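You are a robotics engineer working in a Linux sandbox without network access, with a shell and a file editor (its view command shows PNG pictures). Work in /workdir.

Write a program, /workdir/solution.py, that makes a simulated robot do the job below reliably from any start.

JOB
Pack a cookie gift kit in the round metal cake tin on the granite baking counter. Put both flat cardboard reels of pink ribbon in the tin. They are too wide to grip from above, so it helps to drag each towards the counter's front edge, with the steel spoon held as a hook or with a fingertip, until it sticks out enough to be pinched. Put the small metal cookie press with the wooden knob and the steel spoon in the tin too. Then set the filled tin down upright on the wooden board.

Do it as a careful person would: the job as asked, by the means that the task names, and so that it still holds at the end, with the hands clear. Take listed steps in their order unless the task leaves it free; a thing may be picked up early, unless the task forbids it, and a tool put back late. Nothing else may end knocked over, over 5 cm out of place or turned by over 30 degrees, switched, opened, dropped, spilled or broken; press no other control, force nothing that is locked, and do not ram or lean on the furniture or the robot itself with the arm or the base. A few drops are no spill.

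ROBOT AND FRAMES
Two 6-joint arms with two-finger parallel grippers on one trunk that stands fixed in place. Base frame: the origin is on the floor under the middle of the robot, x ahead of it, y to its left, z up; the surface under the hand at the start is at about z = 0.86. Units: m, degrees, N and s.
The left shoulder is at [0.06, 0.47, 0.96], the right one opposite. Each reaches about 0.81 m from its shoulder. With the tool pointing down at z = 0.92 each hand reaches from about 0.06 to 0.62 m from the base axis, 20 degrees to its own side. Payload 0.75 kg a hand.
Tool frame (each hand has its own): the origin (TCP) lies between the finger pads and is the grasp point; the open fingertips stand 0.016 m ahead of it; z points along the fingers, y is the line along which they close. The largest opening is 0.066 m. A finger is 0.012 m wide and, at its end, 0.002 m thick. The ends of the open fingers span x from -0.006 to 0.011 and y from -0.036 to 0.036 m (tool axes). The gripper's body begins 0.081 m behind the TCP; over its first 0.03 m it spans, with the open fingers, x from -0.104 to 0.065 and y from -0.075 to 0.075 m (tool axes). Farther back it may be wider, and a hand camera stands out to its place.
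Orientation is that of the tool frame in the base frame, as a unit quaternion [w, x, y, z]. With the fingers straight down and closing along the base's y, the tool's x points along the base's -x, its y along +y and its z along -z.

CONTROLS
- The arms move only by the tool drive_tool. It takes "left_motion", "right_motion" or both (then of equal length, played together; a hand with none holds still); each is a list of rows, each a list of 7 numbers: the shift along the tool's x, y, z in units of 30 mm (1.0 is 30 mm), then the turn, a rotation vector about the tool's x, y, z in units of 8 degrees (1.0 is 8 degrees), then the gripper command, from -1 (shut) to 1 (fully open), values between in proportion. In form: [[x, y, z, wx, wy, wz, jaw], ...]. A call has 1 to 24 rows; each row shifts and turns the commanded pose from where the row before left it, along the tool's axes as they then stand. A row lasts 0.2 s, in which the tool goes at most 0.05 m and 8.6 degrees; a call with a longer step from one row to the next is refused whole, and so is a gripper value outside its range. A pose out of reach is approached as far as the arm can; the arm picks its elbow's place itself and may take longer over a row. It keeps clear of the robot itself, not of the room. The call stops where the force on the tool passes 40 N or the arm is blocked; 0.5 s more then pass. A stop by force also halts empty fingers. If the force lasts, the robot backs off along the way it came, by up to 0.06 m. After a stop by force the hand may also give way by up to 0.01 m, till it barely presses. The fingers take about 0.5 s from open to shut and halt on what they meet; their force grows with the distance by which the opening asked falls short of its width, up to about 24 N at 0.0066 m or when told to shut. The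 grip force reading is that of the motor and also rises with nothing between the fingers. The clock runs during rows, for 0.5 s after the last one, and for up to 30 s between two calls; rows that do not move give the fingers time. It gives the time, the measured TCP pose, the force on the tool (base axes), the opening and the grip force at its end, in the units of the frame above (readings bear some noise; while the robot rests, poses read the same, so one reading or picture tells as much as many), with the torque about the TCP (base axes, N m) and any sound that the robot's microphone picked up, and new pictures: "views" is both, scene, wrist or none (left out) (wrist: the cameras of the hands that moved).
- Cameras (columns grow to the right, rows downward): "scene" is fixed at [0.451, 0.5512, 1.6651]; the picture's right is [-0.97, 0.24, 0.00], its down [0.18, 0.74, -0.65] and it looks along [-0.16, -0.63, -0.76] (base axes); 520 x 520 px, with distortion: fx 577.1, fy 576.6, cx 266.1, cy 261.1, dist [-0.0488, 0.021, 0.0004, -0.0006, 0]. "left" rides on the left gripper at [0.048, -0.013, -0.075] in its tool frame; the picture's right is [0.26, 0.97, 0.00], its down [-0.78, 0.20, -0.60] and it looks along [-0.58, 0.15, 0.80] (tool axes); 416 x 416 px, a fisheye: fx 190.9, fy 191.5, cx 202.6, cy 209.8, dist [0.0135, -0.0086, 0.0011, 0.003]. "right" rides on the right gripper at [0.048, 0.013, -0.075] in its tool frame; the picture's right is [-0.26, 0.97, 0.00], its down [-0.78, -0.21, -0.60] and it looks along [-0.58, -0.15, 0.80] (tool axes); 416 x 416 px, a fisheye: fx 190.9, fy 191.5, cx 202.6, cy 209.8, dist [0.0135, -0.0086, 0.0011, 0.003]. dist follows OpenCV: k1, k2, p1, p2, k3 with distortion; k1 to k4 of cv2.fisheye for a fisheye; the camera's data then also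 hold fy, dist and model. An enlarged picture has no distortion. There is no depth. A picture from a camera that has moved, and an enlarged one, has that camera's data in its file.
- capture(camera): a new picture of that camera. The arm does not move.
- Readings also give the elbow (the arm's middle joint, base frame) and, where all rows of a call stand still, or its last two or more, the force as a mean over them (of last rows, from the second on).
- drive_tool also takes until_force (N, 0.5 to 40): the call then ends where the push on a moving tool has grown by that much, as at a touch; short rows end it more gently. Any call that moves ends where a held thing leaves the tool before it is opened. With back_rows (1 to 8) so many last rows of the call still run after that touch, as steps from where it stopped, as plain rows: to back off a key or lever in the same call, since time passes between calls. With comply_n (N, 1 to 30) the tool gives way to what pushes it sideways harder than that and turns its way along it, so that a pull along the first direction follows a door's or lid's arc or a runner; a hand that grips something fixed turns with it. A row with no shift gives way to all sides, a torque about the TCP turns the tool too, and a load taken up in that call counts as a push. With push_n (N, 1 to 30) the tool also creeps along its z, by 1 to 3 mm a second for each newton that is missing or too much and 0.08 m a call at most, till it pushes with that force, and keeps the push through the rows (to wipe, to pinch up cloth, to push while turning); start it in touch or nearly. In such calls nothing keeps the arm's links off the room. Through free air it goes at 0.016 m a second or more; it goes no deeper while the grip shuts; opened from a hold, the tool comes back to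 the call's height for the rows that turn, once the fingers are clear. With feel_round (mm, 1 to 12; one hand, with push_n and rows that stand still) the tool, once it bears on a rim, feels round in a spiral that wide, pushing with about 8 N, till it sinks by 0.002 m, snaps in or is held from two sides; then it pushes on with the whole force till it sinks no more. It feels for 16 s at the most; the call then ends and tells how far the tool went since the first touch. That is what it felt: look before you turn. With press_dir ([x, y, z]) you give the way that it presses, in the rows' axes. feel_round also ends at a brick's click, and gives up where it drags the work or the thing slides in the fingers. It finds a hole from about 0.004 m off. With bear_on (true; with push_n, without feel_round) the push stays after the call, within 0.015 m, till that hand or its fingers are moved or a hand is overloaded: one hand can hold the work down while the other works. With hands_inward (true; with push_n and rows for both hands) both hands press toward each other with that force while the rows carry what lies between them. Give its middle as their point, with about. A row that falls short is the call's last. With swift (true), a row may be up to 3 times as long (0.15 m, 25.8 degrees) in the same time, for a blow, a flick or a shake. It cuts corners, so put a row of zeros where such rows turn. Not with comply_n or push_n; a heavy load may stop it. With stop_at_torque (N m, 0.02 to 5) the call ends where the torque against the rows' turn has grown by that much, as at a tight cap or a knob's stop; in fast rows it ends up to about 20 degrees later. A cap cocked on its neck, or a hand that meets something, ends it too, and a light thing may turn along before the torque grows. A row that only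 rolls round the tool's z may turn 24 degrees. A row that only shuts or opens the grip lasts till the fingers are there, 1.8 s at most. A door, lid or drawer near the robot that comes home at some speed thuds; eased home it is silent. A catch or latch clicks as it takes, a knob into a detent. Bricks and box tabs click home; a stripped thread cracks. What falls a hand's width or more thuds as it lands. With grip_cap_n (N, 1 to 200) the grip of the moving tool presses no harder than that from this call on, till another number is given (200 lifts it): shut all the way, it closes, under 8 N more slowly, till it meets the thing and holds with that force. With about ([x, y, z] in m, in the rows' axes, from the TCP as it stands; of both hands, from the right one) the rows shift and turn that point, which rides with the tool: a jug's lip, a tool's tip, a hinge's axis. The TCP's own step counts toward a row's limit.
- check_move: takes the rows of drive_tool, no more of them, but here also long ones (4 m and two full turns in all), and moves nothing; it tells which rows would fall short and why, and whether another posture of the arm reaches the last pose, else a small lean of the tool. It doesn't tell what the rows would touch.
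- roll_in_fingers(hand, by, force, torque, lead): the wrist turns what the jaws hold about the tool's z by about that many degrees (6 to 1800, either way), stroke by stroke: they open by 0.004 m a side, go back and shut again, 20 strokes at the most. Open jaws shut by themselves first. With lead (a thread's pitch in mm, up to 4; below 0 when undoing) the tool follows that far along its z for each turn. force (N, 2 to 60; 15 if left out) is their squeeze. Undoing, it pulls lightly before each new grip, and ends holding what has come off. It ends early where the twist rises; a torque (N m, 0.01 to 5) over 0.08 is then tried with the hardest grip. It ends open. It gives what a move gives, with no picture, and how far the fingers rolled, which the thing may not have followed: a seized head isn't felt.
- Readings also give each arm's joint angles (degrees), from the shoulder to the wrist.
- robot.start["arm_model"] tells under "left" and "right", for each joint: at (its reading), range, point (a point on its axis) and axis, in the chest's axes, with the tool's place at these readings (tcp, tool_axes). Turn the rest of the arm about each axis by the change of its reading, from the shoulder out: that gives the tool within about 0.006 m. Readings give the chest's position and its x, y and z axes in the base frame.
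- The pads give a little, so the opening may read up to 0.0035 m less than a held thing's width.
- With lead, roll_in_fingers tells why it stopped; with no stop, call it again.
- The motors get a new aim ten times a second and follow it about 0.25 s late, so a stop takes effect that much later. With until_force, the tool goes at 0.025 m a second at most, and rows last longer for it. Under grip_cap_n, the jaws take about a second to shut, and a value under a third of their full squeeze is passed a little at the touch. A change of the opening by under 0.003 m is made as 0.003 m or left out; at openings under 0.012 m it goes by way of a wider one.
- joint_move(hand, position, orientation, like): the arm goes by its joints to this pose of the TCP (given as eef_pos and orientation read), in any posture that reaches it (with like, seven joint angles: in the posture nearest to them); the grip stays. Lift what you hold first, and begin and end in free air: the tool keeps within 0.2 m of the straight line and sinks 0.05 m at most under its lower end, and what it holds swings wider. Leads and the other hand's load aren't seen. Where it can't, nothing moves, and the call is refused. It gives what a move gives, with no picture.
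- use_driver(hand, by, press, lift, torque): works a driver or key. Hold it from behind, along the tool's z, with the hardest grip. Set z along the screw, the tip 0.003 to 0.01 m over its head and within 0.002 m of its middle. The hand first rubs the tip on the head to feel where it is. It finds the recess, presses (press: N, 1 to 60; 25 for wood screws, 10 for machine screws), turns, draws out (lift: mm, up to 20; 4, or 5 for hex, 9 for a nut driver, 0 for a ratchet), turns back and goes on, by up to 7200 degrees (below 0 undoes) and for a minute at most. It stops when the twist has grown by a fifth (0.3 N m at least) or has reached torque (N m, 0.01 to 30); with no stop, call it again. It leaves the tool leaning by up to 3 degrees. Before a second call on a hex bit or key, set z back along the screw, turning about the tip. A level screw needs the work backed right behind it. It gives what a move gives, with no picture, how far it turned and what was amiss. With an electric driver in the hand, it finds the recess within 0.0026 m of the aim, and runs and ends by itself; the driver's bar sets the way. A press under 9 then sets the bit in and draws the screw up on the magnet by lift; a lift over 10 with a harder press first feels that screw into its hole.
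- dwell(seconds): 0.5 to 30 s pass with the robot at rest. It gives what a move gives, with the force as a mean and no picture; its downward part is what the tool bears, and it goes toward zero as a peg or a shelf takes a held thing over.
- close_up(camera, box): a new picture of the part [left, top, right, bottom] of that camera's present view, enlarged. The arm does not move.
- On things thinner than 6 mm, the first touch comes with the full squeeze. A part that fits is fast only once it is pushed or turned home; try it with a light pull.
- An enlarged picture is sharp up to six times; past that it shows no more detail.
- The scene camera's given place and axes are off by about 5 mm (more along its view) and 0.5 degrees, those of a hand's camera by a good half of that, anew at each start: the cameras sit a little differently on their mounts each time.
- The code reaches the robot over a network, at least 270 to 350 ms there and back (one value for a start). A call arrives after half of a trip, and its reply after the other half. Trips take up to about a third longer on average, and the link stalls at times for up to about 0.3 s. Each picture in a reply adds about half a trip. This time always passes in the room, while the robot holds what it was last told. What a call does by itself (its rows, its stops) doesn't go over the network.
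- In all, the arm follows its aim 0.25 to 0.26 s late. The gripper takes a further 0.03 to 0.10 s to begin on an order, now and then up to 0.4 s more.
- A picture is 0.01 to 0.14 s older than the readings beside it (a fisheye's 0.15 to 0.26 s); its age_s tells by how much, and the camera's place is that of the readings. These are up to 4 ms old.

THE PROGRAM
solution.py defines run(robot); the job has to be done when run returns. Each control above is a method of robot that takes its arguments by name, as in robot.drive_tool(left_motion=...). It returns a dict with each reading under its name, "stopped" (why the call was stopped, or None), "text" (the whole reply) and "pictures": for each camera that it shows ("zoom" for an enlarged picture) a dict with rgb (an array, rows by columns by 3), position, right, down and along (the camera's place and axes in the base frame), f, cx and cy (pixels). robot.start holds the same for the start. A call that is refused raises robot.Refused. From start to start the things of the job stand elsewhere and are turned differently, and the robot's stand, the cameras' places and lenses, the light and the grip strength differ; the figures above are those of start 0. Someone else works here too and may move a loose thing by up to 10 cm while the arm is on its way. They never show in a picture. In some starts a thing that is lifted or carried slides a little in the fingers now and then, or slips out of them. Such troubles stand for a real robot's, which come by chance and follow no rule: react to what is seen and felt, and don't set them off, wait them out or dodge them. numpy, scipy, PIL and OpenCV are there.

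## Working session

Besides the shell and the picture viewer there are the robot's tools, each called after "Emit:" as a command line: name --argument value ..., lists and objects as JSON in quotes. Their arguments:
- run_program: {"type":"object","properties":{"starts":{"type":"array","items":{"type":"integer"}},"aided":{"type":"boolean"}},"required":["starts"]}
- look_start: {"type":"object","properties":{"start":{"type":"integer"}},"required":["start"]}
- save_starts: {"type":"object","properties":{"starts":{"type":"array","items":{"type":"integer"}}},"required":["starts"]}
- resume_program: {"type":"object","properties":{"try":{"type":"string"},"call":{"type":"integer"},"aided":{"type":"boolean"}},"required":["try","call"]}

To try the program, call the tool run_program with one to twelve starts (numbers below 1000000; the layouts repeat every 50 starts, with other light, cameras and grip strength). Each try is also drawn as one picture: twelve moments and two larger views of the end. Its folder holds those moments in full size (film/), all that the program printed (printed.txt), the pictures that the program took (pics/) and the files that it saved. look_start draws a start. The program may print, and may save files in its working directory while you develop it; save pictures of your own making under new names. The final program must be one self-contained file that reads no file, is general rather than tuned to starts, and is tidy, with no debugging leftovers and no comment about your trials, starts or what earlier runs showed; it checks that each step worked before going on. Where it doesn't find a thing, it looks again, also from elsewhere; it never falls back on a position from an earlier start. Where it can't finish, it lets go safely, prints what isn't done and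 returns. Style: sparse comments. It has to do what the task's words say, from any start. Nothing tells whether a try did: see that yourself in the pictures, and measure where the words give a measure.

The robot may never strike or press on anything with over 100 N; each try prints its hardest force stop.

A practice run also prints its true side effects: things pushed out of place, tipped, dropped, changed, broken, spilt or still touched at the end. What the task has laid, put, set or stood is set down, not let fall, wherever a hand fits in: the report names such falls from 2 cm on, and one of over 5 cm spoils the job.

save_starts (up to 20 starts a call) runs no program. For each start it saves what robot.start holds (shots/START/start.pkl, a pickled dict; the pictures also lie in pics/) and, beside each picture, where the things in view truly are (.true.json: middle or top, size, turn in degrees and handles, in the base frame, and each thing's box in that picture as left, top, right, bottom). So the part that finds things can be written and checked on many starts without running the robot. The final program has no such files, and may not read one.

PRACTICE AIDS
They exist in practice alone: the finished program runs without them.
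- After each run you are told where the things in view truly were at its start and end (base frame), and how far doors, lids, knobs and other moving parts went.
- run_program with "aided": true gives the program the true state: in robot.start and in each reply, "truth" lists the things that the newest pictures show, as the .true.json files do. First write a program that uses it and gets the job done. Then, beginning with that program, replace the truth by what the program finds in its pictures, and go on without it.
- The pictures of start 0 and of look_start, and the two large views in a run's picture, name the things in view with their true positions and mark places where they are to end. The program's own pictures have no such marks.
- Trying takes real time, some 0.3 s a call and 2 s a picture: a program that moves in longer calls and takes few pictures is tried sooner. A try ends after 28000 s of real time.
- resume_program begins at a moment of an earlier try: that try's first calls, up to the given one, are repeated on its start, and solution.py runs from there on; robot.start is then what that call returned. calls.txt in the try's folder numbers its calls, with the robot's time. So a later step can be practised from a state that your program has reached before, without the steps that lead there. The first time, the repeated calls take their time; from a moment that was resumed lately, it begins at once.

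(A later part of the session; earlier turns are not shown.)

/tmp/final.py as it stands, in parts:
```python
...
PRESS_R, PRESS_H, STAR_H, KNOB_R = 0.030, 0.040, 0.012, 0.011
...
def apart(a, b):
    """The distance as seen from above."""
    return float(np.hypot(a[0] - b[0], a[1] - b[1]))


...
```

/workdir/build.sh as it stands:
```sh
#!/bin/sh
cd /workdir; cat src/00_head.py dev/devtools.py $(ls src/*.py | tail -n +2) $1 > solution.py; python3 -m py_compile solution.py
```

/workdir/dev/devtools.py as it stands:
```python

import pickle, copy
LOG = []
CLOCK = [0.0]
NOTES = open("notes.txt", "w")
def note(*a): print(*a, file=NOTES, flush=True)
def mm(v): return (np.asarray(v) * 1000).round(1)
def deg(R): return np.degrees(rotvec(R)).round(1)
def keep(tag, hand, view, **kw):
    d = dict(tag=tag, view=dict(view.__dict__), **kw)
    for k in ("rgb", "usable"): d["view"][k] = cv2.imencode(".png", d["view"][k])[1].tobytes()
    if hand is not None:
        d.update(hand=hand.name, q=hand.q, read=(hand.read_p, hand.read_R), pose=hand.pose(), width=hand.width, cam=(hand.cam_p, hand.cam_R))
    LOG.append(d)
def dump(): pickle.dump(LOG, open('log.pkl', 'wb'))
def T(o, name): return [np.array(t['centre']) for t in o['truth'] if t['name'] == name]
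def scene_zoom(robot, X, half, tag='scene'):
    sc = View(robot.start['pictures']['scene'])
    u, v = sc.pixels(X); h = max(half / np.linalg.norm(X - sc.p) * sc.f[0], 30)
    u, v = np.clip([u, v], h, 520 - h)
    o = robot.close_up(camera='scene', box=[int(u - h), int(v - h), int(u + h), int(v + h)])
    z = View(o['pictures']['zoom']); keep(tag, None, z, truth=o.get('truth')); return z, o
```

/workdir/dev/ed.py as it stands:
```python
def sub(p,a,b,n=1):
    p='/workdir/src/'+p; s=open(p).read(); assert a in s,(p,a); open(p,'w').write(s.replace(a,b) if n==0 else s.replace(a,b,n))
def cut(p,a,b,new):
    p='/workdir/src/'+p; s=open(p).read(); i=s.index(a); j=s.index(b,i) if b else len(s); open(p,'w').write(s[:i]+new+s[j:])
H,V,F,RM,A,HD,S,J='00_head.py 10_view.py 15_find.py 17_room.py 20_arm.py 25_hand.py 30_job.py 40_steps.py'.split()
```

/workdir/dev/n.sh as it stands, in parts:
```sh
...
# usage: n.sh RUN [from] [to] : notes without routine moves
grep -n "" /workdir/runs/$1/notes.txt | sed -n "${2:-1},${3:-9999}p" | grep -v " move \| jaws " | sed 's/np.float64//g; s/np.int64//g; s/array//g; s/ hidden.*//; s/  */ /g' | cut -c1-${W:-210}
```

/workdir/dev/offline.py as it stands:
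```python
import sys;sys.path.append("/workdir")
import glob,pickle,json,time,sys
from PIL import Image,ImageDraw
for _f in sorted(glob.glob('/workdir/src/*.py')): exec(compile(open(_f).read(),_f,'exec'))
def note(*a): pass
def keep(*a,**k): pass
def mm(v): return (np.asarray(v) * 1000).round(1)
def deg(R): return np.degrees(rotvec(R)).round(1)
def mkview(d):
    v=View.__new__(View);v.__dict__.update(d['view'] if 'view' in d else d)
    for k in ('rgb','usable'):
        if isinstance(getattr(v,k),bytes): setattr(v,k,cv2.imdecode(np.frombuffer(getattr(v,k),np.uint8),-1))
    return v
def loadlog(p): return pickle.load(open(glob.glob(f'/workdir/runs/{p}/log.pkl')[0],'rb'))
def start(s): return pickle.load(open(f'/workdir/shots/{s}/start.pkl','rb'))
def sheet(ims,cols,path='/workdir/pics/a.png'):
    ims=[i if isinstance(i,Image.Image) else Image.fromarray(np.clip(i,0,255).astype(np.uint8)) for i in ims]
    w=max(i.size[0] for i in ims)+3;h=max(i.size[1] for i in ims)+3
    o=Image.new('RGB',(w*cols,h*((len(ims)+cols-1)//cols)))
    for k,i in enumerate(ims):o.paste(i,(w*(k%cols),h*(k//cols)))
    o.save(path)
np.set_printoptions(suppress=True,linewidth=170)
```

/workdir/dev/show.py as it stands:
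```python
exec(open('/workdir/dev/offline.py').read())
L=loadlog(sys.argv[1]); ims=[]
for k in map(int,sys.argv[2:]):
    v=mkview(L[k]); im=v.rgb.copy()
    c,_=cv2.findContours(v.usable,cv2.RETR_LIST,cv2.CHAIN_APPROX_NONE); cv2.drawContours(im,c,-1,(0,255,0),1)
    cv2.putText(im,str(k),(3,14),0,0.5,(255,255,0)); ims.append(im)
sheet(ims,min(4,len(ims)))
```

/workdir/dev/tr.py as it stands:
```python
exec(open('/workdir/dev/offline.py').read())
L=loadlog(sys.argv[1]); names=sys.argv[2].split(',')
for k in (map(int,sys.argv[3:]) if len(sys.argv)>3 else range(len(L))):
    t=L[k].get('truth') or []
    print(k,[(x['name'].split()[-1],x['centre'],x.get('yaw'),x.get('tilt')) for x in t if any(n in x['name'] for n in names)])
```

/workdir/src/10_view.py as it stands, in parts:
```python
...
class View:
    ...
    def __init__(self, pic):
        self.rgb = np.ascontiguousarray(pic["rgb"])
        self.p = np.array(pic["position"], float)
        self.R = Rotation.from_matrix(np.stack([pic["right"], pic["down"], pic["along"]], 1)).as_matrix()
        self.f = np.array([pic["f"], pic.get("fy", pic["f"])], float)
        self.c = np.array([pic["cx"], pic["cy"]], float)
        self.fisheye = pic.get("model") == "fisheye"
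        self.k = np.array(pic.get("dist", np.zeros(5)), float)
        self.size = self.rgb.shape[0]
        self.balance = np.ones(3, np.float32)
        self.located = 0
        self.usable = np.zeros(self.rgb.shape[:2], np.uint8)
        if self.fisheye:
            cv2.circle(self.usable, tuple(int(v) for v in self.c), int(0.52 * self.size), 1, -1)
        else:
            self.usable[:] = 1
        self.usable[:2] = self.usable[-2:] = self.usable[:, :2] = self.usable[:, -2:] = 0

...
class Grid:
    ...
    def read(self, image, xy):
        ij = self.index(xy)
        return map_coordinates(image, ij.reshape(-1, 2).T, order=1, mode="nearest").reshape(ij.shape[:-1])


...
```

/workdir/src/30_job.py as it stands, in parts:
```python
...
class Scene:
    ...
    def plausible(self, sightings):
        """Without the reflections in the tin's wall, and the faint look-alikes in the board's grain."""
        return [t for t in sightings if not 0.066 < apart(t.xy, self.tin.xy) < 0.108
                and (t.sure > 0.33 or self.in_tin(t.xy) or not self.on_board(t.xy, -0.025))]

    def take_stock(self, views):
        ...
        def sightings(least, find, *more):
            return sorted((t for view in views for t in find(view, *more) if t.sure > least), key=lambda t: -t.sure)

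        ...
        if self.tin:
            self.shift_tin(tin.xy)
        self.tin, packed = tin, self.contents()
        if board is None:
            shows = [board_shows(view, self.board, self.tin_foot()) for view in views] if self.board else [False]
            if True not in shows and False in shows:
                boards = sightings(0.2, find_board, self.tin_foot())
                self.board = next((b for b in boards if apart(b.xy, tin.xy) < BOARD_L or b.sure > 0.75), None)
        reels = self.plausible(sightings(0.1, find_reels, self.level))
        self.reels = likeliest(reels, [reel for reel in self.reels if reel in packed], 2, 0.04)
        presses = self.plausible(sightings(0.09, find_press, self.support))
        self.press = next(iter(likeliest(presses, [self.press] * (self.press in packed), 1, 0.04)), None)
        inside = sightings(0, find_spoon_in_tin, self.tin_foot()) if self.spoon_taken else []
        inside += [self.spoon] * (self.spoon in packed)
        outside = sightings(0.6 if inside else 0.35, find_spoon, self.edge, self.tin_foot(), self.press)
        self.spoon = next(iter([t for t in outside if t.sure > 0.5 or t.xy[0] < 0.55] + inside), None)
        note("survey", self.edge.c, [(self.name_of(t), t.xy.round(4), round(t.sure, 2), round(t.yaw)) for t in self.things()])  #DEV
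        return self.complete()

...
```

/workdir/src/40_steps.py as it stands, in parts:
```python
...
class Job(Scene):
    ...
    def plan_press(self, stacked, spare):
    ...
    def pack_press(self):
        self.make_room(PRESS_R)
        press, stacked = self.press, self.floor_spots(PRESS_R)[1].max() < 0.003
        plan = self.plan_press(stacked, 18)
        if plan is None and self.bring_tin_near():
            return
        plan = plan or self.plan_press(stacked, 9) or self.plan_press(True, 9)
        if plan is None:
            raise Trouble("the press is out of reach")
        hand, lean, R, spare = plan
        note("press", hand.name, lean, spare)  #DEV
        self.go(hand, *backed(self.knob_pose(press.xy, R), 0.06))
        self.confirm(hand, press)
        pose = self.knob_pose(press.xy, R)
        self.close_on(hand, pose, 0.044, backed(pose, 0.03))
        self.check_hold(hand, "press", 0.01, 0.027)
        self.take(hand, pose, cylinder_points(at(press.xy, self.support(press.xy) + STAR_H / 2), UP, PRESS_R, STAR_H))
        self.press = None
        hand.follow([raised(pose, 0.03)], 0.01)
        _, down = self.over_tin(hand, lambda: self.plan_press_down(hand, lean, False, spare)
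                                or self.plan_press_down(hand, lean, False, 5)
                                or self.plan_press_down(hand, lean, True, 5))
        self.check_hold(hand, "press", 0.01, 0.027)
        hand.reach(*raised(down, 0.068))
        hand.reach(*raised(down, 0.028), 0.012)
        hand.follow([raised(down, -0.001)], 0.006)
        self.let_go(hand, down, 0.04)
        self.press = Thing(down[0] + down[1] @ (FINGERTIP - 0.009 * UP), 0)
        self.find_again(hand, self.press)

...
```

Emit:
run_program --starts '[81,82,83]' --aided true

```text
start 81: the program ran to its end; ended at 719 s after 330 calls; force stops 3, the hardest at 40 N; side effects: none; picture: runs/030_start81/film.png
truly, at the start (base frame, m): ribbon reel middle [0.286, -0.018, 0.871], turned 177.0 degrees; round cake tin middle [0.48, -0.13, 0.89], turned 90.0 degrees; ribbon reel middle [0.315, -0.237, 0.871], turned -44.0 degrees; star cookie press middle [0.441, 0.012, 0.88], turned -167.0 degrees; table spoon middle [0.3, 0.07, 0.863], turned 180.0 degrees; wooden spice board middle [0.45, 0.16, 0.866], turned -180.0 degrees; dish of apricot glaze middle [0.37, -0.37, 0.873], turned 90.0 degrees; stand mixer bowl middle [0.49, 0.33, 0.954], turned -90.0 degrees; stand mixer whisk middle [0.49, 0.35, 0.947], turned to 0.0 degrees (shut 0.0, open 360.0); stand mixer tilt head middle [0.548, 0.35, 1.15], turned to -0.0 degrees (shut 0.0, open 55.0); kitchen scale tare button middle [0.604, -0.025, 0.879], slid to -0.0 (shut 0.0, open 0.002); stand mixer speed dial middle [0.64, 0.294, 1.01], turned to 0.0 degrees (shut 0.0, open 120.0); baking counter second drawer middle [0.408, -0.26, 0.716], slid to 0.0 (shut 0.0, open 0.38); stand mixer middle [0.538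, 0.35, 0.977], turned -90.0 degrees
truly, at the end (base frame, m): ribbon reel middle [0.429, 0.185, 0.886], turned 33.0 degrees; round cake tin middle [0.43, 0.144, 0.902], turned -156.0 degrees; ribbon reel middle [0.408, 0.116, 0.886], turned 7.0 degrees; star cookie press middle [0.468, 0.101, 0.895], turned 78.0 degrees; table spoon middle [0.403, 0.121, 0.922], turned 69.0 degrees; wooden spice board middle [0.451, 0.164, 0.866], turned 179.0 degrees; dish of apricot glaze middle [0.37, -0.37, 0.873], turned 90.0 degrees; pastry brush middle [0.37, -0.5, 0.866], turned 180.0 degrees; stand mixer bowl middle [0.49, 0.33, 0.954], turned -90.0 degrees; stand mixer whisk middle [0.49, 0.35, 0.947], turned to 0.0 degrees (shut 0.0, open 360.0)
truly, parts that move: stand mixer whisk turns from 0 (shut) to 360 (open) degrees: 0 at the start, 0 to 0 on the way, 0 at the end; stand mixer tilt head turns from 0 (shut) to 55 (open) degrees: -0 at the start, -0 to -0 on the way, -0 at the end; kitchen scale tare button slides from 0 (shut) to 2 (open) mm: -0 at the start, -0 to -0 on the way, -0 at the end; stand mixer speed dial turns from 0 (shut) to 120 (open) degrees: 0 at the start, 0 to 0 on the way, 0 at the end; baking counter second drawer slides from 0 (shut) to 380 (open) mm: 0 at the start, 0 to 0 on the way, 0 at the end; baking counter first drawer slides from 0 (shut) to 380 (open) mm: 0 at the start, 0 to 0 on the way, 0 at the end; icing turntable plate turns from 0 (shut) to 360 (open) degrees: 0 at the start, 0 to 0 on the way, 0 at the end; tart shell iron lid turns from 0 (shut) to 100 (open) degrees: -0 at the start, -0 to -0 on the way, -0 at the end
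injected ('reel', 1) [ 0.213 -0.024  0.925] 0.0
both reels in the tin: the right hand has lost its load
injected ('reel', 3) [ 0.279 -0.244  0.973] 0.0
both reels in the tin: the right hand has lost its load
injected ('press', 1) [ 0.445 -0.001  0.958] 0.0
the press in the tin: the right hand has lost its load
injected ('spoon', 1) [ 0.383 -0.027  0.943] 0.0
the spoon in the tin: the right hand has lost its load
injected ('tin', 1) [ 0.364 -0.145  0.933] 0.0011
Done.

start 82: the program ran to its end; ended at 828 s after 367 calls; force stops 0; side effects: none; picture: runs/030_start82/film.png
truly, at the start (base frame, m): ribbon reel middle [0.267, -0.029, 0.871], turned 3.0 degrees; round cake tin middle [0.48, -0.13, 0.89], turned 90.0 degrees; ribbon reel middle [0.326, -0.175, 0.871], turned 56.0 degrees; star cookie press middle [0.397, 0.003, 0.88], turned 104.0 degrees; table spoon middle [0.292, 0.118, 0.863], turned -89.0 degrees; wooden spice board middle [0.447, 0.148, 0.866], turned 180.0 degrees; stand mixer bowl middle [0.49, 0.331, 0.954], turned -90.0 degrees; dish of apricot glaze middle [0.37, -0.37, 0.873], turned 90.0 degrees; stand mixer whisk middle [0.49, 0.35, 0.947], turned to 0.0 degrees (shut 0.0, open 360.0); stand mixer tilt head middle [0.547, 0.35, 1.15], turned to -0.0 degrees (shut 0.0, open 55.0); kitchen scale tare button middle [0.604, -0.025, 0.879], slid to -0.0 (shut 0.0, open 0.002); stand mixer speed dial middle [0.64, 0.294, 1.01], turned to 0.0 degrees (shut 0.0, open 120.0); stand mixer middle [0.537, 0.35, 0.977], turned -90.0 degrees; baking counter second drawer middle [0.408, -0.26, 0.716], slid to 0.0 (shut 0.0, open 0.38); baking counter first drawer middle [0.408, 0.28, 0.716], slid to 0.0 (shut 0.0,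 open 0.38)
truly, at the end (base frame, m): ribbon reel middle [0.375, 0.147, 0.886], turned -173.0 degrees; round cake tin middle [0.416, 0.133, 0.902], turned -156.0 degrees; ribbon reel middle [0.292, -0.2, 0.894], turned 93.0 degrees; star cookie press middle [0.386, 0.091, 0.895], turned 150.0 degrees; table spoon middle [0.4, 0.127, 0.909], turned 61.0 degrees; wooden spice board middle [0.447, 0.148, 0.866], turned 180.0 degrees; dish of apricot glaze middle [0.37, -0.37, 0.873], turned 90.0 degrees; pastry brush middle [0.37, -0.5, 0.866], turned -180.0 degrees; stand mixer whisk middle [0.49, 0.35, 0.947], turned to 0.0 degrees (shut 0.0, open 360.0); stand mixer bowl middle [0.49, 0.331, 0.954], turned -90.0 degrees
truly, parts that move: stand mixer whisk turns from 0 (shut) to 360 (open) degrees: 0 at the start, 0 to 0 on the way, 0 at the end; stand mixer tilt head turns from 0 (shut) to 55 (open) degrees: -0 at the start, -0 to -0 on the way, -0 at the end; kitchen scale tare button slides from 0 (shut) to 2 (open) mm: -0 at the start, -0 to -0 on the way, -0 at the end; stand mixer speed dial turns from 0 (shut) to 120 (open) degrees: 0 at the start, 0 to 0 on the way, 0 at the end; baking counter second drawer slides from 0 (shut) to 380 (open) mm: 0 at the start, 0 to 0 on the way, 0 at the end; baking counter first drawer slides from 0 (shut) to 380 (open) mm: 0 at the start, 0 to 0 on the way, 0 at the end; icing turntable plate turns from 0 (shut) to 360 (open) degrees: 0 at the start, 0 to 0 on the way, 0 at the end; tart shell iron lid turns from 0 (shut) to 100 (open) degrees: -0 at the start, -0 to -0 on the way, -0 at the end
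injected ('reel', 1) [ 0.218 -0.045  0.927] 0.0
both reels in the tin: the right hand has lost its load
the reel has moved
injected ('reel', 3) [ 0.285 -0.209  0.968] 0.0
both reels in the tin: the right hand has lost its load
injected ('press', 1) [ 0.327 -0.117  0.944] 0.0
the press in the tin: the right hand has lost its load
injected ('spoon', 1) [ 0.454 -0.086  0.987] 0.0
the spoon in the tin: the right hand has lost its load
injected ('tin', 1) [ 0.353 -0.163  0.932] 0.0009
Done.

start 83: the program ran to its end; ended at 822 s after 376 calls; force stops 0; side effects: none; picture: runs/030_start83/film.png
truly, at the start (base frame, m): ribbon reel middle [0.314, -0.08, 0.871], turned 70.0 degrees; round cake tin middle [0.46, -0.172, 0.89], turned -2.0 degrees; ribbon reel middle [0.257, -0.184, 0.871], turned -20.0 degrees; star cookie press middle [0.442, 0.025, 0.88], turned -166.0 degrees; table spoon middle [0.257, 0.078, 0.863], turned -68.0 degrees; wooden spice board middle [0.45, 0.16, 0.866], turned -180.0 degrees; dish of apricot glaze middle [0.37, -0.37, 0.873], turned 90.0 degrees; stand mixer bowl middle [0.49, 0.33, 0.954], turned -90.0 degrees; stand mixer whisk middle [0.49, 0.35, 0.947], turned to 0.0 degrees (shut 0.0, open 360.0); stand mixer tilt head middle [0.548, 0.35, 1.15], turned to -0.0 degrees (shut 0.0, open 55.0); plain layer gateau middle [0.65, -0.33, 0.978], turned 90.0 degrees; kitchen scale tare button middle [0.604, -0.025, 0.879], slid to -0.0 (shut 0.0, open 0.002); icing turntable plate middle [0.65, -0.33, 0.946], turned to 0.0 degrees (shut 0.0, open 360.0); pastry brush middle [0.37, -0.5, 0.866], turned 180.0 degrees; baking counter second drawer middle [0.408, -0.26, 0.716], slid to 0.0 (shut 0.0, open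 0.38); icing turntable middle [0.65, -0.33, 0.9], turned -90.0 degrees
truly, at the end (base frame, m): ribbon reel middle [0.412, 0.17, 0.886], turned 149.0 degrees; round cake tin middle [0.433, 0.151, 0.902], turned 58.0 degrees; ribbon reel middle [0.48, 0.154, 0.886], turned 117.0 degrees; star cookie press middle [0.408, 0.107, 0.895], turned 9.0 degrees; table spoon middle [0.453, 0.151, 0.917], turned 139.0 degrees; wooden spice board middle [0.45, 0.16, 0.866], turned -180.0 degrees; dish of apricot glaze middle [0.37, -0.37, 0.873], turned 90.0 degrees; pastry brush middle [0.37, -0.5, 0.866], turned 180.0 degrees; stand mixer bowl middle [0.49, 0.33, 0.954], turned -90.0 degrees; stand mixer whisk middle [0.49, 0.35, 0.947], turned to 0.0 degrees (shut 0.0, open 360.0)
truly, parts that move: stand mixer whisk turns from 0 (shut) to 360 (open) degrees: 0 at the start, 0 to 0 on the way, 0 at the end; stand mixer tilt head turns from 0 (shut) to 55 (open) degrees: -0 at the start, -0 to -0 on the way, -0 at the end; kitchen scale tare button slides from 0 (shut) to 2 (open) mm: -0 at the start, -0 to -0 on the way, -0 at the end; icing turntable plate turns from 0 (shut) to 360 (open) degrees: 0 at the start, 0 to 0 on the way, 0 at the end; baking counter second drawer slides from 0 (shut) to 380 (open) mm: 0 at the start, 0 to 0 on the way, 0 at the end; stand mixer speed dial turns from 0 (shut) to 120 (open) degrees: 0 at the start, 0 to 0 on the way, 0 at the end; baking counter first drawer slides from 0 (shut) to 380 (open) mm: 0 at the start, 0 to 0 on the way, 0 at the end; tart shell iron lid turns from 0 (shut) to 100 (open) degrees: -0 at the start, -0 to -0 on the way, -0 at the end
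injected ('reel', 1) [ 0.225 -0.197  0.926] 0.0
both reels in the tin: the right hand has lost its load
injected ('reel', 3) [ 0.226 -0.188  0.949] 0.0
both reels in the tin: the right hand has lost its load
the press in the tin: the press is not to be seen
injected ('press', 1) [ 0.501 -0.041  0.968] 0.0
the press in the tin: the right hand has lost its load
injected ('spoon', 1) [ 0.353 -0.031  0.932] 0.0
the spoon in the tin: the right hand has lost its load
injected ('tin', 1) [ 0.364 -0.178  0.934] 0.0011
Done.
```

```bash
cd /workdir && grep -n "" runs/030_start82/notes.txt | grep "survey\|=====\|INJ\|TROUBLE\|MOVED" | sed 's/np.float64//g; s/np.float32//g; s/array//g; s/  */ /g; s/[()]//g' | cut -c1-330; echo; grep -n "" runs/030_start81/notes.txt | grep -B2 -A1 "STOPPED\|INJECTED ('tin" | grep -v "  seen" | sed 's/np.float64//g; s/array//g; s/ hidden.*//; s/  */ /g' | cut -c1-190;  echo; grep -n "" runs/030_start83/notes.txt | grep -B16 -A14 "not to be seen" | grep -v " move \| jaws " | sed 's/np.float64//g; s/array//g; s/ hidden.*//; s/  */ /g' | cut -c1-190
```

```text
19:survey [0.006 0.227] ['tin', [ 0.483 , -0.1496], 0.23, 0, 'board', [0.45 , 0.128], 1.49, 0, 'press', [ 0.3982, -0.0166], 0.24, 0, 'spoon', [0.2987, 0.0975], 1.34, -89, 'reel', [ 0.2728, -0.0473], 0.29, 0, 'reel', [ 0.3301, -0.1951], 0.2, 0]
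22:===== both reels in the tin
43:===== both reels in the tin
63:===== both reels in the tin
76:INJECTED 'reel', 1 [ 0.218 -0.045 0.927] 0.0
78:TROUBLE the right hand has lost its load
97:survey [0.006 0.227] ['tin', [ 0.483 , -0.1494], 0.25, 0, 'board', [0.4499, 0.126 ], 1.47, -1, 'press', [ 0.3984, -0.0168], 0.25, 0, 'spoon', [0.2987, 0.0975], 1.36, -89, 'reel', [ 0.2566, -0.0551], 0.28, 0, 'reel', [ 0.33 , -0.1945], 0.24, 0]
98:===== both reels in the tin
121:===== both reels in the tin
155:===== both reels in the tin
163:MOVED the reel has moved
164:===== both reels in the tin
183:===== both reels in the tin
212:INJECTED 'reel', 3 [ 0.285 -0.209 0.968] 0.0
214:TROUBLE the right hand has lost its load
233:survey [0.006 0.227] ['tin', [ 0.483 , -0.1495], 0.26, 0, 'board', [0.45 , 0.1255], 1.46, -1, 'press', [ 0.3984, -0.0166], 0.24, 0, 'spoon', [0.2986, 0.098 ], 1.38, -88, 'reel', [ 0.5078, -0.1833], 0.21, 0]
250:survey [0.006 0.227] ['tin', [ 0.483 , -0.1495], 0.26, 0, 'board', [0.45 , 0.1255], 1.46, -1, 'press', [ 0.3981, -0.0182], 0.32, 0, 'spoon', [0.2986, 0.098 ], 1.38, -88, 'reel', [ 0.5091, -0.1834], 0.3, 0]
251:===== the press in the tin
268:INJECTED 'press', 1 [ 0.327 -0.117 0.944] 0.0
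270:TROUBLE the right hand has lost its load
289:survey [0.006 0.227] ['tin', [ 0.483 , -0.1497], 0.29, 0, 'board', [0.4499, 0.126 ], 1.47, -1, 'press', [ 0.3838, -0.0369], 0.23, 0, 'spoon', [0.2983, 0.097 ], 1.38, -89, 'reel', [ 0.5084, -0.1832], 0.22, 0]
306:survey [0.006 0.227] ['tin', [ 0.483 , -0.1497], 0.29, 0, 'board', [0.4499, 0.126 ], 1.47, -1, 'press', [ 0.3835, -0.0379], 0.44, 0, 'spoon', [0.2983, 0.097 ], 1.38, -89, 'reel', [ 0.5093, -0.1829], 0.31, 0]
307:===== the press in the tin
355:survey [0.006 0.227] ['tin', [ 0.483 , -0.1495], 0.26, 0, 'board', [0.45 , 0.1255], 1.47, -1, 'press', [ 0.4606, -0.1251], 0.22, 0, 'spoon', [0.2987, 0.0975], 1.32, -89, 'reel', [ 0.5079, -0.183 ], 0.21, 0]
372:survey [0.006 0.227] ['tin', [ 0.483 , -0.1495], 0.26, 0, 'board', [0.45 , 0.1255], 1.47, -1, 'press', [ 0.4554, -0.1322], 0.29, 0, 'spoon', [0.2987, 0.0975], 1.32, -89, 'reel', [ 0.5093, -0.1833], 0.3, 0, 'reel', [ 0.4483, -0.1354], 0.15, 0]
373:===== the spoon in the tin
385:INJECTED 'spoon', 1 [ 0.454 -0.086 0.987] 0.0
387:TROUBLE the right hand has lost its load
408:survey [0.006 0.227] ['tin', [ 0.4829, -0.1494], 0.27, 0, 'board', [0.45 , 0.125], 1.45, -1, 'press', [ 0.4552, -0.1327], 0.26, 0, 'spoon', [0.3744, 0.0234], 0.41, -90, 'reel', [ 0.5084, -0.1832], 0.22, 0, 'reel', [ 0.4482, -0.1353], 0, 0]
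409:===== the spoon in the tin
437:===== the tin on the board
465:INJECTED 'tin', 1 [ 0.353 -0.163 0.932] 0.0009
478:===== the tin on the board

276:right move [0.4465 0.0033 0.9246] err [-0.3 0.9 -5.8] [-0.5 0.4 0. ] F [-5.7 -7.1 -8.5] w 0.0167 26.1
277:press down right 18 18 8.6 ((([ 0.44016846, -0.14244052]), (0.008580000000000039)), 161.8635473199468) 10.6
278:right STOPPED stopped in row 4 (right hand): the force on the tool passed its limit at 40 N (the readings are from after the stop); the commanded pose is now the measured one [13. 14.4 6
279:INJECTED ('press', 1) [ 0.445 -0.001 0.958] 0.0
--
281:TROUBLE the right hand has lost its load
282:right jaws 0.018 w 0.0181 0.2 pos [ 0.445 -0.0015 0.9581] F [-12.2 -15. -5.2]
283:right STOPPED stopped in row 4 (right hand): the force on the tool passed its limit at 40 N (the readings are from after the stop); the commanded pose is now the measured one [-20.9 -28.
284:right move [ 0.4355 -0.0128 0.97 ] err [ 6.9 7.5 -10.3] [-0. -0. -0.4] F [-20.9 -28.7 -8.7] w 0.0181 0.0
285:right STOPPED stopped in row 2 (right hand): the force on the tool passed its limit at 40 N (the readings are from after the stop); the commanded pose is now the measured one [-16.9 -23.
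286:right move [ 0.4355 -0.0128 0.97 ] err [ 2. 3.1 -10.7] [-0.4 0.7 -0.1] F [-16.9 -23.4 -6.7] w 0.0181 0.1
--
442:right look 69 115 pos [ 0.4186 -0.19 0.9252] surprise [-0.1 0.4 -0.6] [-0.1 -0. 0. ]
443:swing (-6, 2, -0.004) 0.67
444:INJECTED ('tin', 1) [ 0.364 -0.145 0.933] 0.0011
445:right move [ 0.2722 -0.0772 0.9259] err [ 91.3 -67.4 7.5] [ 1.3 -0.8 -2.9] F [13.9 15.6 -0.2] w 0.0011 25.9

292:press down right 18 18 8.3 ((([ 0.43856132, -0.19371195]), (0.008330669160726022)), 158.75803940318292) 10.2
293:press right 18 18
295:right look 49 135 pos [ 0.4491 -0.0014 0.9506] surprise [-1.6 3.2 0.5] [ 0.1 0.3 -0.3]
296: seen tin [ 0.4822 -0.1827] 0 0.06 gone 3.4
297: seen reel [ 0.4939 -0.1512] 0 0.12 gone 8.3
299:right look 50 122 pos [ 0.4548 -0.0561 1.009 ] surprise [-1. 0. 0.2] [-0.4 -0.2 -0.1]
300: seen tin [ 0.4814 -0.1833] 0 0.09 gone 2.8
301: seen reel [ 0.4934 -0.141 ] 0 0.18 gone 1.9
303:right look 51 115 pos [ 0.3975 -0.0537 1.0896] surprise [0.2 0.9 1.2] [-0.3 0.2 -0. ]
304: seen board [0.465 0.15 ] 0 1.27 gone 3.6
305: seen tin [ 0.4815 -0.1849] 0 0.08 gone 1.2
306: seen reel [ 0.5094 -0.2144] 0 0.09 gone 1.1
307: seen reel [ 0.4931 -0.1408] 0 0.12 gone 2.2
308:TROUBLE the press is not to be seen
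313:left look 52 166 pos [0.2945 0.1478 1.0754] surprise [-0.8 1.1 -0.8] [-0.1 -0.1 0.1]
315:left look 53 151 pos [0.4268 0.063 1.0591] surprise [ 1. -1.4 -0.8] [ 0. -0.4 0.1]
317:left look 54 169 pos [0.3283 0.0676 1.0806] surprise [-0.3 0.2 1.3] [ 0.1 0.4 -0.2]
320:right look 55 131 pos [ 0.3578 -0.3073 1.0709] surprise [-0.5 -6. -3.7] [ 0.6 -0.1 0.5]
322:right look 56 128 pos [ 0.4743 -0.175 1.0614] surprise [1.8 3.2 3.3] [-0.1 0.4 -0.2]
```

View /workdir/runs/030_start82/film.png

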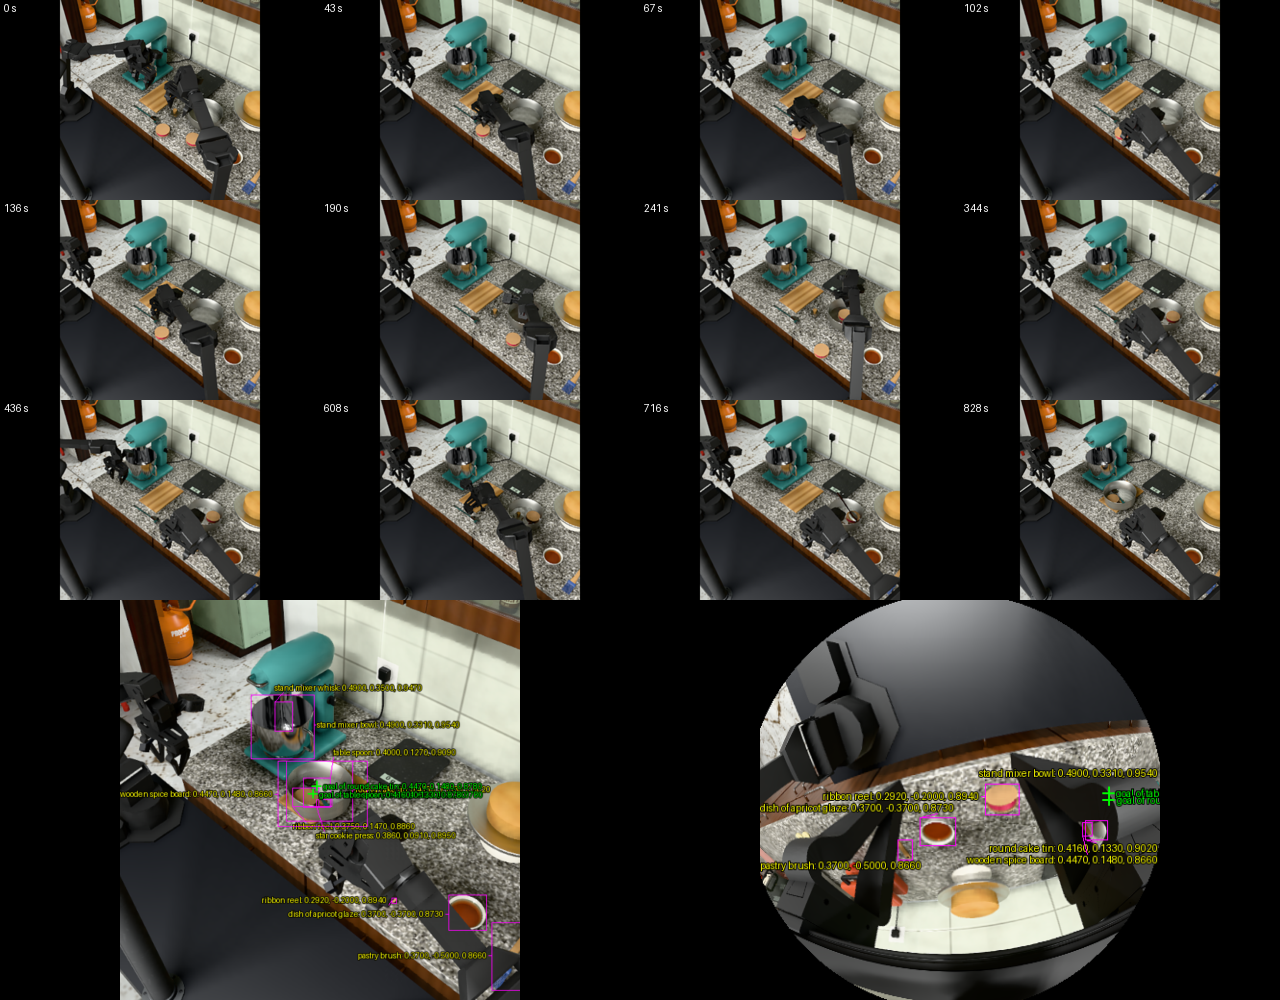

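```bash
cd /workdir && python3 dev/tr.py 030_start83 press 43 44 45 46 47 48 49 50 51 52 57 58 2>&1 | cut -c1-150 | tr '\n' ' '; grep -n "survey\|seen press" runs/030_start83/notes.txt | sed 's/np.float64//g; s/np.float32//g; s/array//g; s/  */ /g; s/[()]//g' | cut -c1-200 | sed -n 1,40p; python3 dev/show.py 030_start83 49 50 51 53
```

```text
43 [('press', [0.442, 0.025, 0.88], -166.0, 0)] 44 [('press', [0.442, 0.025, 0.88], -166.0, 0)] 45 [('press', [0.442, 0.025, 0.88], -166.0, 0)] 46 [('press', [0.442, 0.025, 0.88], -166.0, 0)] 47 [('press', [0.442, 0.025, 0.88], -166.0, 0)] 48 [('press', [0.442, 0.025, 0.88], -166.0, 0)] 49 [('press', [0.525, 0.021, 0.88], -167.0, 0)] 50 [('press', [0.525, 0.021, 0.88], -167.0, 0)] 51 [('press', [0.525, 0.021, 0.88], -167.0, 0)] 52 [('press', [0.525, 0.021, 0.88], -167.0, 0)] 57 [('press', [0.525, 0.021, 0.88], -167.0, 0)] 58 [('press', [0.525, 0.021, 0.88], -167.0, 0)] 19:survey [-0.01 0.235] ['tin', [ 0.48 , -0.1849], 0.22, 0, 'board', [0.463 , 0.1525], 1.56, 0, 'press', [0.4593, 0.0131], 0.2, 0, 'spoon', [0.2729, 0.0655], 1.35, -68, 'reel', [ 0.3308, -0.0918], 0.2
76:survey [-0.01 0.235] ['tin', [ 0.4801, -0.1853], 0.21, 0, 'board', [0.463, 0.153], 1.56, 0, 'press', [0.4593, 0.0133], 0.21, 0, 'spoon', [0.2736, 0.0658], 1.31, -68, 'reel', [ 0.3307, -0.0917], 0.2
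131: seen press [0.4605 0.0127] 0 0.1 gone 1.3
211:survey [-0.01 0.235] ['tin', [ 0.4802, -0.1853], 0.25, 0, 'board', [0.463, 0.153], 1.56, 0, 'press', [0.4591, 0.0133], 0.21, 0, 'spoon', [0.273 , 0.0655], 1.29, -68, 'reel', [ 0.5095, -0.2116], 0.
273: seen press [0.4603 0.0127] 0 0.11 gone 1.3
280: seen press [0.4611 0.0117] 0 0.21 gone 2.5
325:survey [-0.01 0.235] ['tin', [ 0.4814, -0.1838], 0.24, 0, 'board', [0.463, 0.153], 1.56, 0, 'press', [0.5434, 0.0099], 0.13, 0, 'spoon', [0.2726, 0.0654], 1.29, -68, 'reel', [ 0.5094, -0.2132], 0.
331: seen press [0.544 0.009] 0 0.3 gone 1.1
361:survey [-0.01 0.235] ['tin', [ 0.4813, -0.184 ], 0.22, 0, 'board', [0.463, 0.153], 1.56, 0, 'press', [5.398e-01, 4.000e-04], 0.13, 0, 'spoon', [0.2736, 0.0647], 1.28, -68, 'reel', [ 0.5095, -0.213
367: seen press [5.414e-01 3.000e-04] 0 0.24 gone 1.6
391: seen press [ 0.4406 -0.1839] 0 0.46 gone 3.3
433:survey [-0.01 0.235] ['tin', [ 0.4814, -0.1841], 0.23, 0, 'board', [0.463, 0.154], 1.56, 0, 'press', [ 0.4404, -0.184 ], 0.32, 0, 'spoon', [0.32 , 0.0095], 1.23, -32, 'reel', [ 0.5098, -0.2132], 0
462: seen press [ 0.4407 -0.1851] 0 0.26 gone 1.2
470: seen press [ 0.4398 -0.1854] 0 0.03 gone 0.9
478: seen press [ 0.4414 -0.1861] 0 0.39 gone 1.2
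482: seen press [ 0.441 -0.184] 0 0.4 gone 2.1
507: seen press [ 0.2953 -0.0384] 0 0.57 gone 23.7
521: seen press [ 0.2941 -0.0371] 0 0.38 gone 1.7
548: seen press [0.4228 0.1012] 0 0.36 gone 5.8
552: seen press [0.4239 0.1019] 0 0.22 gone 1.3
```

View /workdir/pics/a.png

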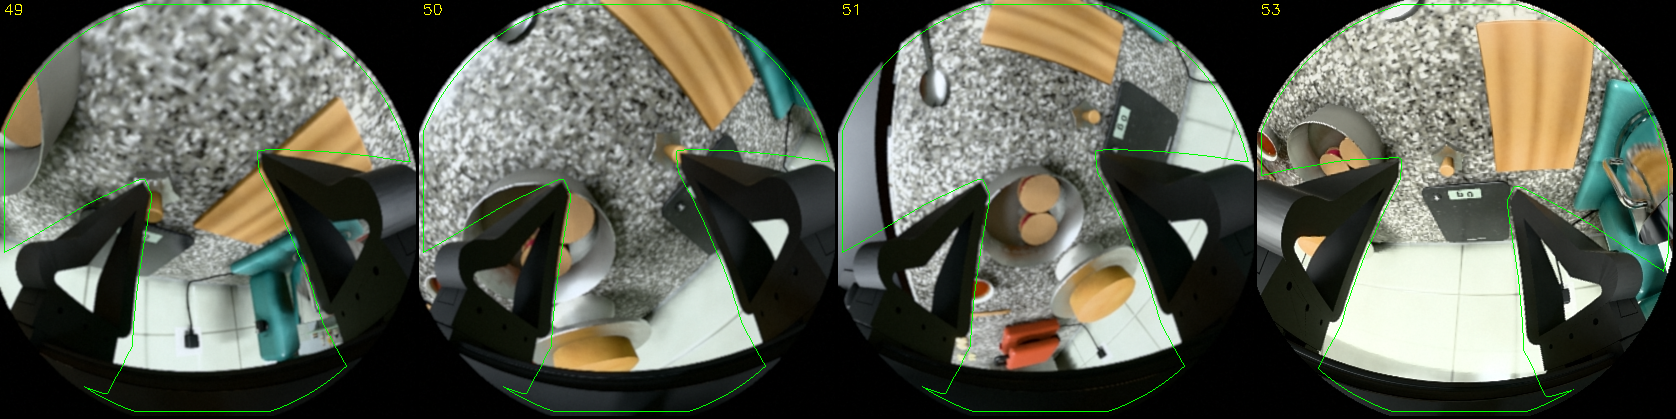

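```bash
cd /workdir && python3 - <<'E'
exec(open('dev/ed.py').read())
sub(S,'''        reels = self.plausible(sightings(0.1, find_reels, self.level))
''','''        reels = self.plausible(sightings(0.1, find_reels, self.level))
        if self.press in packed:
            reels = [reel for reel in reels if apart(reel.xy, self.press.xy) > PRESS_R]
''')
sub(J,"self.plan_press(stacked, 18)","self.plan_press(stacked, 21)")
E
./build.sh dev/inject.py
```

```text
(no output)
```

Emit:
run_program --starts '[82,84,85]' --aided true

```text
start 82: the program ran to its end; ended at 933 s after 400 calls; force stops 0; side effects: none; picture: runs/031_start82/film.png
truly, at the start (base frame, m): ribbon reel middle [0.267, -0.029, 0.871], turned 3.0 degrees; round cake tin middle [0.48, -0.13, 0.89], turned 90.0 degrees; ribbon reel middle [0.326, -0.175, 0.871], turned 56.0 degrees; star cookie press middle [0.397, 0.003, 0.88], turned 104.0 degrees; table spoon middle [0.292, 0.118, 0.863], turned -89.0 degrees; wooden spice board middle [0.447, 0.148, 0.866], turned 180.0 degrees; stand mixer bowl middle [0.49, 0.331, 0.954], turned -90.0 degrees; dish of apricot glaze middle [0.37, -0.37, 0.873], turned 90.0 degrees; stand mixer whisk middle [0.49, 0.35, 0.947], turned to 0.0 degrees (shut 0.0, open 360.0); stand mixer tilt head middle [0.547, 0.35, 1.15], turned to -0.0 degrees (shut 0.0, open 55.0); kitchen scale tare button middle [0.604, -0.025, 0.879], slid to -0.0 (shut 0.0, open 0.002); stand mixer speed dial middle [0.64, 0.294, 1.01], turned to 0.0 degrees (shut 0.0, open 120.0); stand mixer middle [0.537, 0.35, 0.977], turned -90.0 degrees; baking counter second drawer middle [0.408, -0.26, 0.716], slid to 0.0 (shut 0.0, open 0.38); baking counter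 first drawer middle [0.408, 0.28, 0.716], slid to 0.0 (shut 0.0, open 0.38)
truly, at the end (base frame, m): ribbon reel middle [0.422, 0.163, 0.909], turned 178.0 degrees; round cake tin middle [0.419, 0.132, 0.902], turned 152.0 degrees; ribbon reel middle [0.237, -0.083, 0.871], turned 56.0 degrees; star cookie press middle [0.397, 0.003, 0.88], turned 104.0 degrees; table spoon middle [0.386, 0.128, 0.912], turned -44.0 degrees; wooden spice board middle [0.447, 0.148, 0.866], turned 180.0 degrees; dish of apricot glaze middle [0.37, -0.37, 0.873], turned 90.0 degrees; stand mixer whisk middle [0.49, 0.35, 0.947], turned to 0.0 degrees (shut 0.0, open 360.0); stand mixer bowl middle [0.49, 0.331, 0.954], turned -90.0 degrees; pastry brush middle [0.37, -0.5, 0.866], turned -180.0 degrees
truly, parts that move: stand mixer whisk turns from 0 (shut) to 360 (open) degrees: 0 at the start, 0 to 0 on the way, 0 at the end; stand mixer tilt head turns from 0 (shut) to 55 (open) degrees: -0 at the start, -0 to -0 on the way, -0 at the end; kitchen scale tare button slides from 0 (shut) to 2 (open) mm: -0 at the start, -0 to -0 on the way, -0 at the end; stand mixer speed dial turns from 0 (shut) to 120 (open) degrees: 0 at the start, 0 to 0 on the way, 0 at the end; baking counter second drawer slides from 0 (shut) to 380 (open) mm: 0 at the start, 0 to 0 on the way, 0 at the end; baking counter first drawer slides from 0 (shut) to 380 (open) mm: 0 at the start, 0 to 0 on the way, 0 at the end; icing turntable plate turns from 0 (shut) to 360 (open) degrees: 0 at the start, 0 to 0 on the way, 0 at the end; tart shell iron lid turns from 0 (shut) to 100 (open) degrees: -0 at the start, -0 to -0 on the way, -0 at the end
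injected ('reel', 1) [ 0.216 -0.043  0.922] 0.0219
both reels in the tin: the reel is not to be seen
both reels in the tin: the reel is not to be seen
both reels in the tin: the reel is not to be seen
both reels in the tin: the reel is not to be seen
both reels in the tin: the reel is not to be seen
the press in the tin: the reel is not to be seen
the press in the tin: the reel is not to be seen
the press in the tin: the reel is not to be seen
the press in the tin: the reel is not to be seen
the press in the tin: the reel is not to be seen
injected ('spoon', 1) [0.302 0.004 0.946] 0.0
the spoon in the tin: the right hand has lost its load
injected ('tin', 1) [ 0.293 -0.174  0.906] 0.001
Not done: both reels in the tin; the press in the tin

start 84: the program ran to its end; ended at 832 s after 360 calls; force stops 1, the hardest at 40 N; side effects: none; picture: runs/031_start84/film.png
truly, at the start (base frame, m): ribbon reel middle [0.253, -0.072, 0.871], turned -169.0 degrees; round cake tin middle [0.48, -0.13, 0.89], turned 90.0 degrees; ribbon reel middle [0.294, -0.259, 0.871], turned -103.0 degrees; star cookie press middle [0.393, 0.02, 0.88], turned 90.0 degrees; table spoon middle [0.3, 0.07, 0.863], turned 180.0 degrees; wooden spice board middle [0.45, 0.16, 0.866], turned -180.0 degrees; dish of apricot glaze middle [0.37, -0.37, 0.873], turned 90.0 degrees; stand mixer bowl middle [0.49, 0.33, 0.954], turned -90.0 degrees; stand mixer whisk middle [0.49, 0.35, 0.947], turned to 0.0 degrees (shut 0.0, open 360.0); stand mixer tilt head middle [0.548, 0.35, 1.15], turned to -0.0 degrees (shut 0.0, open 55.0); kitchen scale tare button middle [0.604, -0.025, 0.879], slid to -0.0 (shut 0.0, open 0.002); pastry brush middle [0.37, -0.5, 0.866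], turned 180.0 degrees; plain layer gateau middle [0.65, -0.33, 0.978], turned 90.0 degrees; icing turntable plate middle [0.65, -0.33, 0.946], turned to 0.0 degrees (shut 0.0, open 360.0); stand mixer speed dial middle [0.64, 0.294, 1.01], turned to 0.0 degrees (shut 0.0, open 120.0); baking counter second drawer middle [0.408, -0.26, 0.716], slid to 0.0 (shut 0.0, open 0.38)
truly, at the end (base frame, m): ribbon reel middle [0.458, 0.17, 0.886], turned -36.0 degrees; round cake tin middle [0.429, 0.148, 0.902], turned -179.0 degrees; ribbon reel middle [0.388, 0.154, 0.886], turned 51.0 degrees; star cookie press middle [0.408, 0.098, 0.895], turned -57.0 degrees; table spoon middle [0.299, 0.073, 0.863], turned -176.0 degrees; wooden spice board middle [0.45, 0.16, 0.866], turned 180.0 degrees; dish of apricot glaze middle [0.37, -0.37, 0.873], turned 90.0 degrees; pastry brush middle [0.37, -0.5, 0.866], turned 180.0 degrees; stand mixer whisk middle [0.49, 0.35, 0.947], turned to 0.0 degrees (shut 0.0, open 360.0); stand mixer bowl middle [0.49, 0.33, 0.954], turned -90.0 degrees
truly, parts that move: stand mixer whisk turns from 0 (shut) to 360 (open) degrees: 0 at the start, 0 to 0 on the way, 0 at the end; stand mixer tilt head turns from 0 (shut) to 55 (open) degrees: -0 at the start, -0 to -0 on the way, -0 at the end; kitchen scale tare button slides from 0 (shut) to 2 (open) mm: -0 at the start, -0 to -0 on the way, -0 at the end; icing turntable plate turns from 0 (shut) to 360 (open) degrees: 0 at the start, 0 to 0 on the way, 0 at the end; stand mixer speed dial turns from 0 (shut) to 120 (open) degrees: 0 at the start, 0 to 0 on the way, 0 at the end; baking counter second drawer slides from 0 (shut) to 380 (open) mm: 0 at the start, 0 to 0 on the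 way, 0 at the end; baking counter first drawer slides from 0 (shut) to 380 (open) mm: 0 at the start, 0 to 0 on the way, 0 at the end; tart shell iron lid turns from 0 (shut) to 100 (open) degrees: -0 at the start, -0 to -0 on the way, -0 at the end
injected ('reel', 1) [ 0.212 -0.078  0.927] 0.0
both reels in the tin: the right hand has lost its load
the reel has moved
injected ('reel', 3) [ 0.275 -0.263  0.978] 0.0
both reels in the tin: the right hand has lost its load
both reels in the tin: the right arm stopped: stopped in row 11 (right hand): the force on the tool passed its limit at 40 N (the readings are from after the stop); the commanded pose is now the measured one
injected ('press', 1) [ 0.394 -0.002  0.957] 0.0
the press in the tin: the right hand has lost its load
injected ('tin', 1) [ 0.4   -0.124  0.931] 0.0025
the spoon in the tin: the spoon is out of reach
the spoon in the tin: the spoon is out of reach
the spoon in the tin: the spoon is out of reach
the spoon in the tin: the spoon is out of reach
the spoon in the tin: the spoon is out of reach
Not done: the spoon in the tin

start 85: the program ran to its end; ended at 789 s after 368 calls; force stops 0; side effects: none; picture: runs/031_start85/film.png
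truly, at the start (base frame, m): ribbon reel middle [0.272, 0.027, 0.871], turned 41.0 degrees; round cake tin middle [0.48, -0.08, 0.89], turned 90.0 degrees; ribbon reel middle [0.271, -0.11, 0.871], turned -83.0 degrees; star cookie press middle [0.393, 0.07, 0.88], turned 90.0 degrees; table spoon middle [0.3, 0.12, 0.863], turned 180.0 degrees; wooden spice board middle [0.45, 0.21, 0.866], turned -180.0 degrees; dish of apricot glaze middle [0.37, -0.32, 0.873], turned 90.0 degrees; stand mixer bowl middle [0.49, 0.38, 0.954], turned -90.0 degrees; stand mixer whisk middle [0.49, 0.4, 0.947], turned to 0.0 degrees (shut 0.0, open 360.0); stand mixer tilt head middle [0.548, 0.4, 1.15], turned to -0.0 degrees (shut 0.0, open 55.0); kitchen scale tare button middle [0.604, 0.025, 0.879], slid to -0.0 (shut 0.0, open 0.002); baking counter second drawer middle [0.408, -0.21, 0.716], slid to 0.0 (shut 0.0, open 0.38); pastry brush middle [0.37, -0.45, 0.866], turned 180.0 degrees; plain layer gateau middle [0.65, -0.28, 0.978], turned 90.0 degrees; stand mixer speed dial middle [0.64, 0.344, 1.01], turned to 0.0 degrees (shut 0.0, open 120.0); icing turntable plate middle [0.65, -0.28, 0.946], turned to 0.0 degrees (shut 0.0, open 360.0)
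truly, at the end (base frame, m): ribbon reel middle [0.387, 0.216, 0.886], turned 171.0 degrees; round cake tin middle [0.422, 0.199, 0.902], turned 168.0 degrees; ribbon reel middle [0.459, 0.213, 0.886], turned 60.0 degrees; star cookie press middle [0.414, 0.166, 0.895], turned -117.0 degrees; table spoon middle [0.3, 0.12, 0.863], turned 180.0 degrees; wooden spice board middle [0.45, 0.21, 0.866], turned -180.0 degrees; dish of apricot glaze middle [0.37, -0.32, 0.873], turned 90.0 degrees; pastry brush middle [0.37, -0.45, 0.866], turned 180.0 degrees; stand mixer bowl middle [0.49, 0.38, 0.954], turned -90.0 degrees; stand mixer whisk middle [0.49, 0.4, 0.947], turned to 0.0 degrees (shut 0.0, open 360.0)
truly, parts that move: stand mixer whisk turns from 0 (shut) to 360 (open) degrees: 0 at the start, 0 to 0 on the way, 0 at the end; stand mixer tilt head turns from 0 (shut) to 55 (open) degrees: -0 at the start, -0 to -0 on the way, -0 at the end; kitchen scale tare button slides from 0 (shut) to 2 (open) mm: -0 at the start, -0 to -0 on the way, -0 at the end; baking counter second drawer slides from 0 (shut) to 380 (open) mm: 0 at the start, 0 to 0 on the way, 0 at the end; stand mixer speed dial turns from 0 (shut) to 120 (open) degrees: 0 at the start, 0 to 0 on the way, 0 at the end; icing turntable plate turns from 0 (shut) to 360 (open) degrees: 0 at the start, 0 to 0 on the way, 0 at the end; baking counter first drawer slides from 0 (shut) to 380 (open) mm: 0 at the start, 0 to 0 on the way, 0 at the end; tart shell iron lid turns from 0 (shut) to 100 (open) degrees: -0 at the start, -0 to -0 on the way, -0 at the end
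injected ('reel', 1) [ 0.208 -0.112  0.93 ] 0.0
both reels in the tin: the right hand has lost its load
injected ('reel', 3) [ 0.22  -0.086  0.95 ] 0.0
both reels in the tin: the right hand has lost its load
injected ('press', 1) [ 0.323 -0.041  0.949] 0.0
the press in the tin: the right hand has lost its load
injected ('tin', 1) [ 0.354 -0.109  0.932] 0.0029
the spoon in the tin: the spoon is out of reach
the spoon in the tin: the spoon is out of reach
the spoon in the tin: the spoon is out of reach
the spoon in the tin: the spoon is out of reach
the spoon in the tin: the spoon is out of reach
Not done: the spoon in the tin
```

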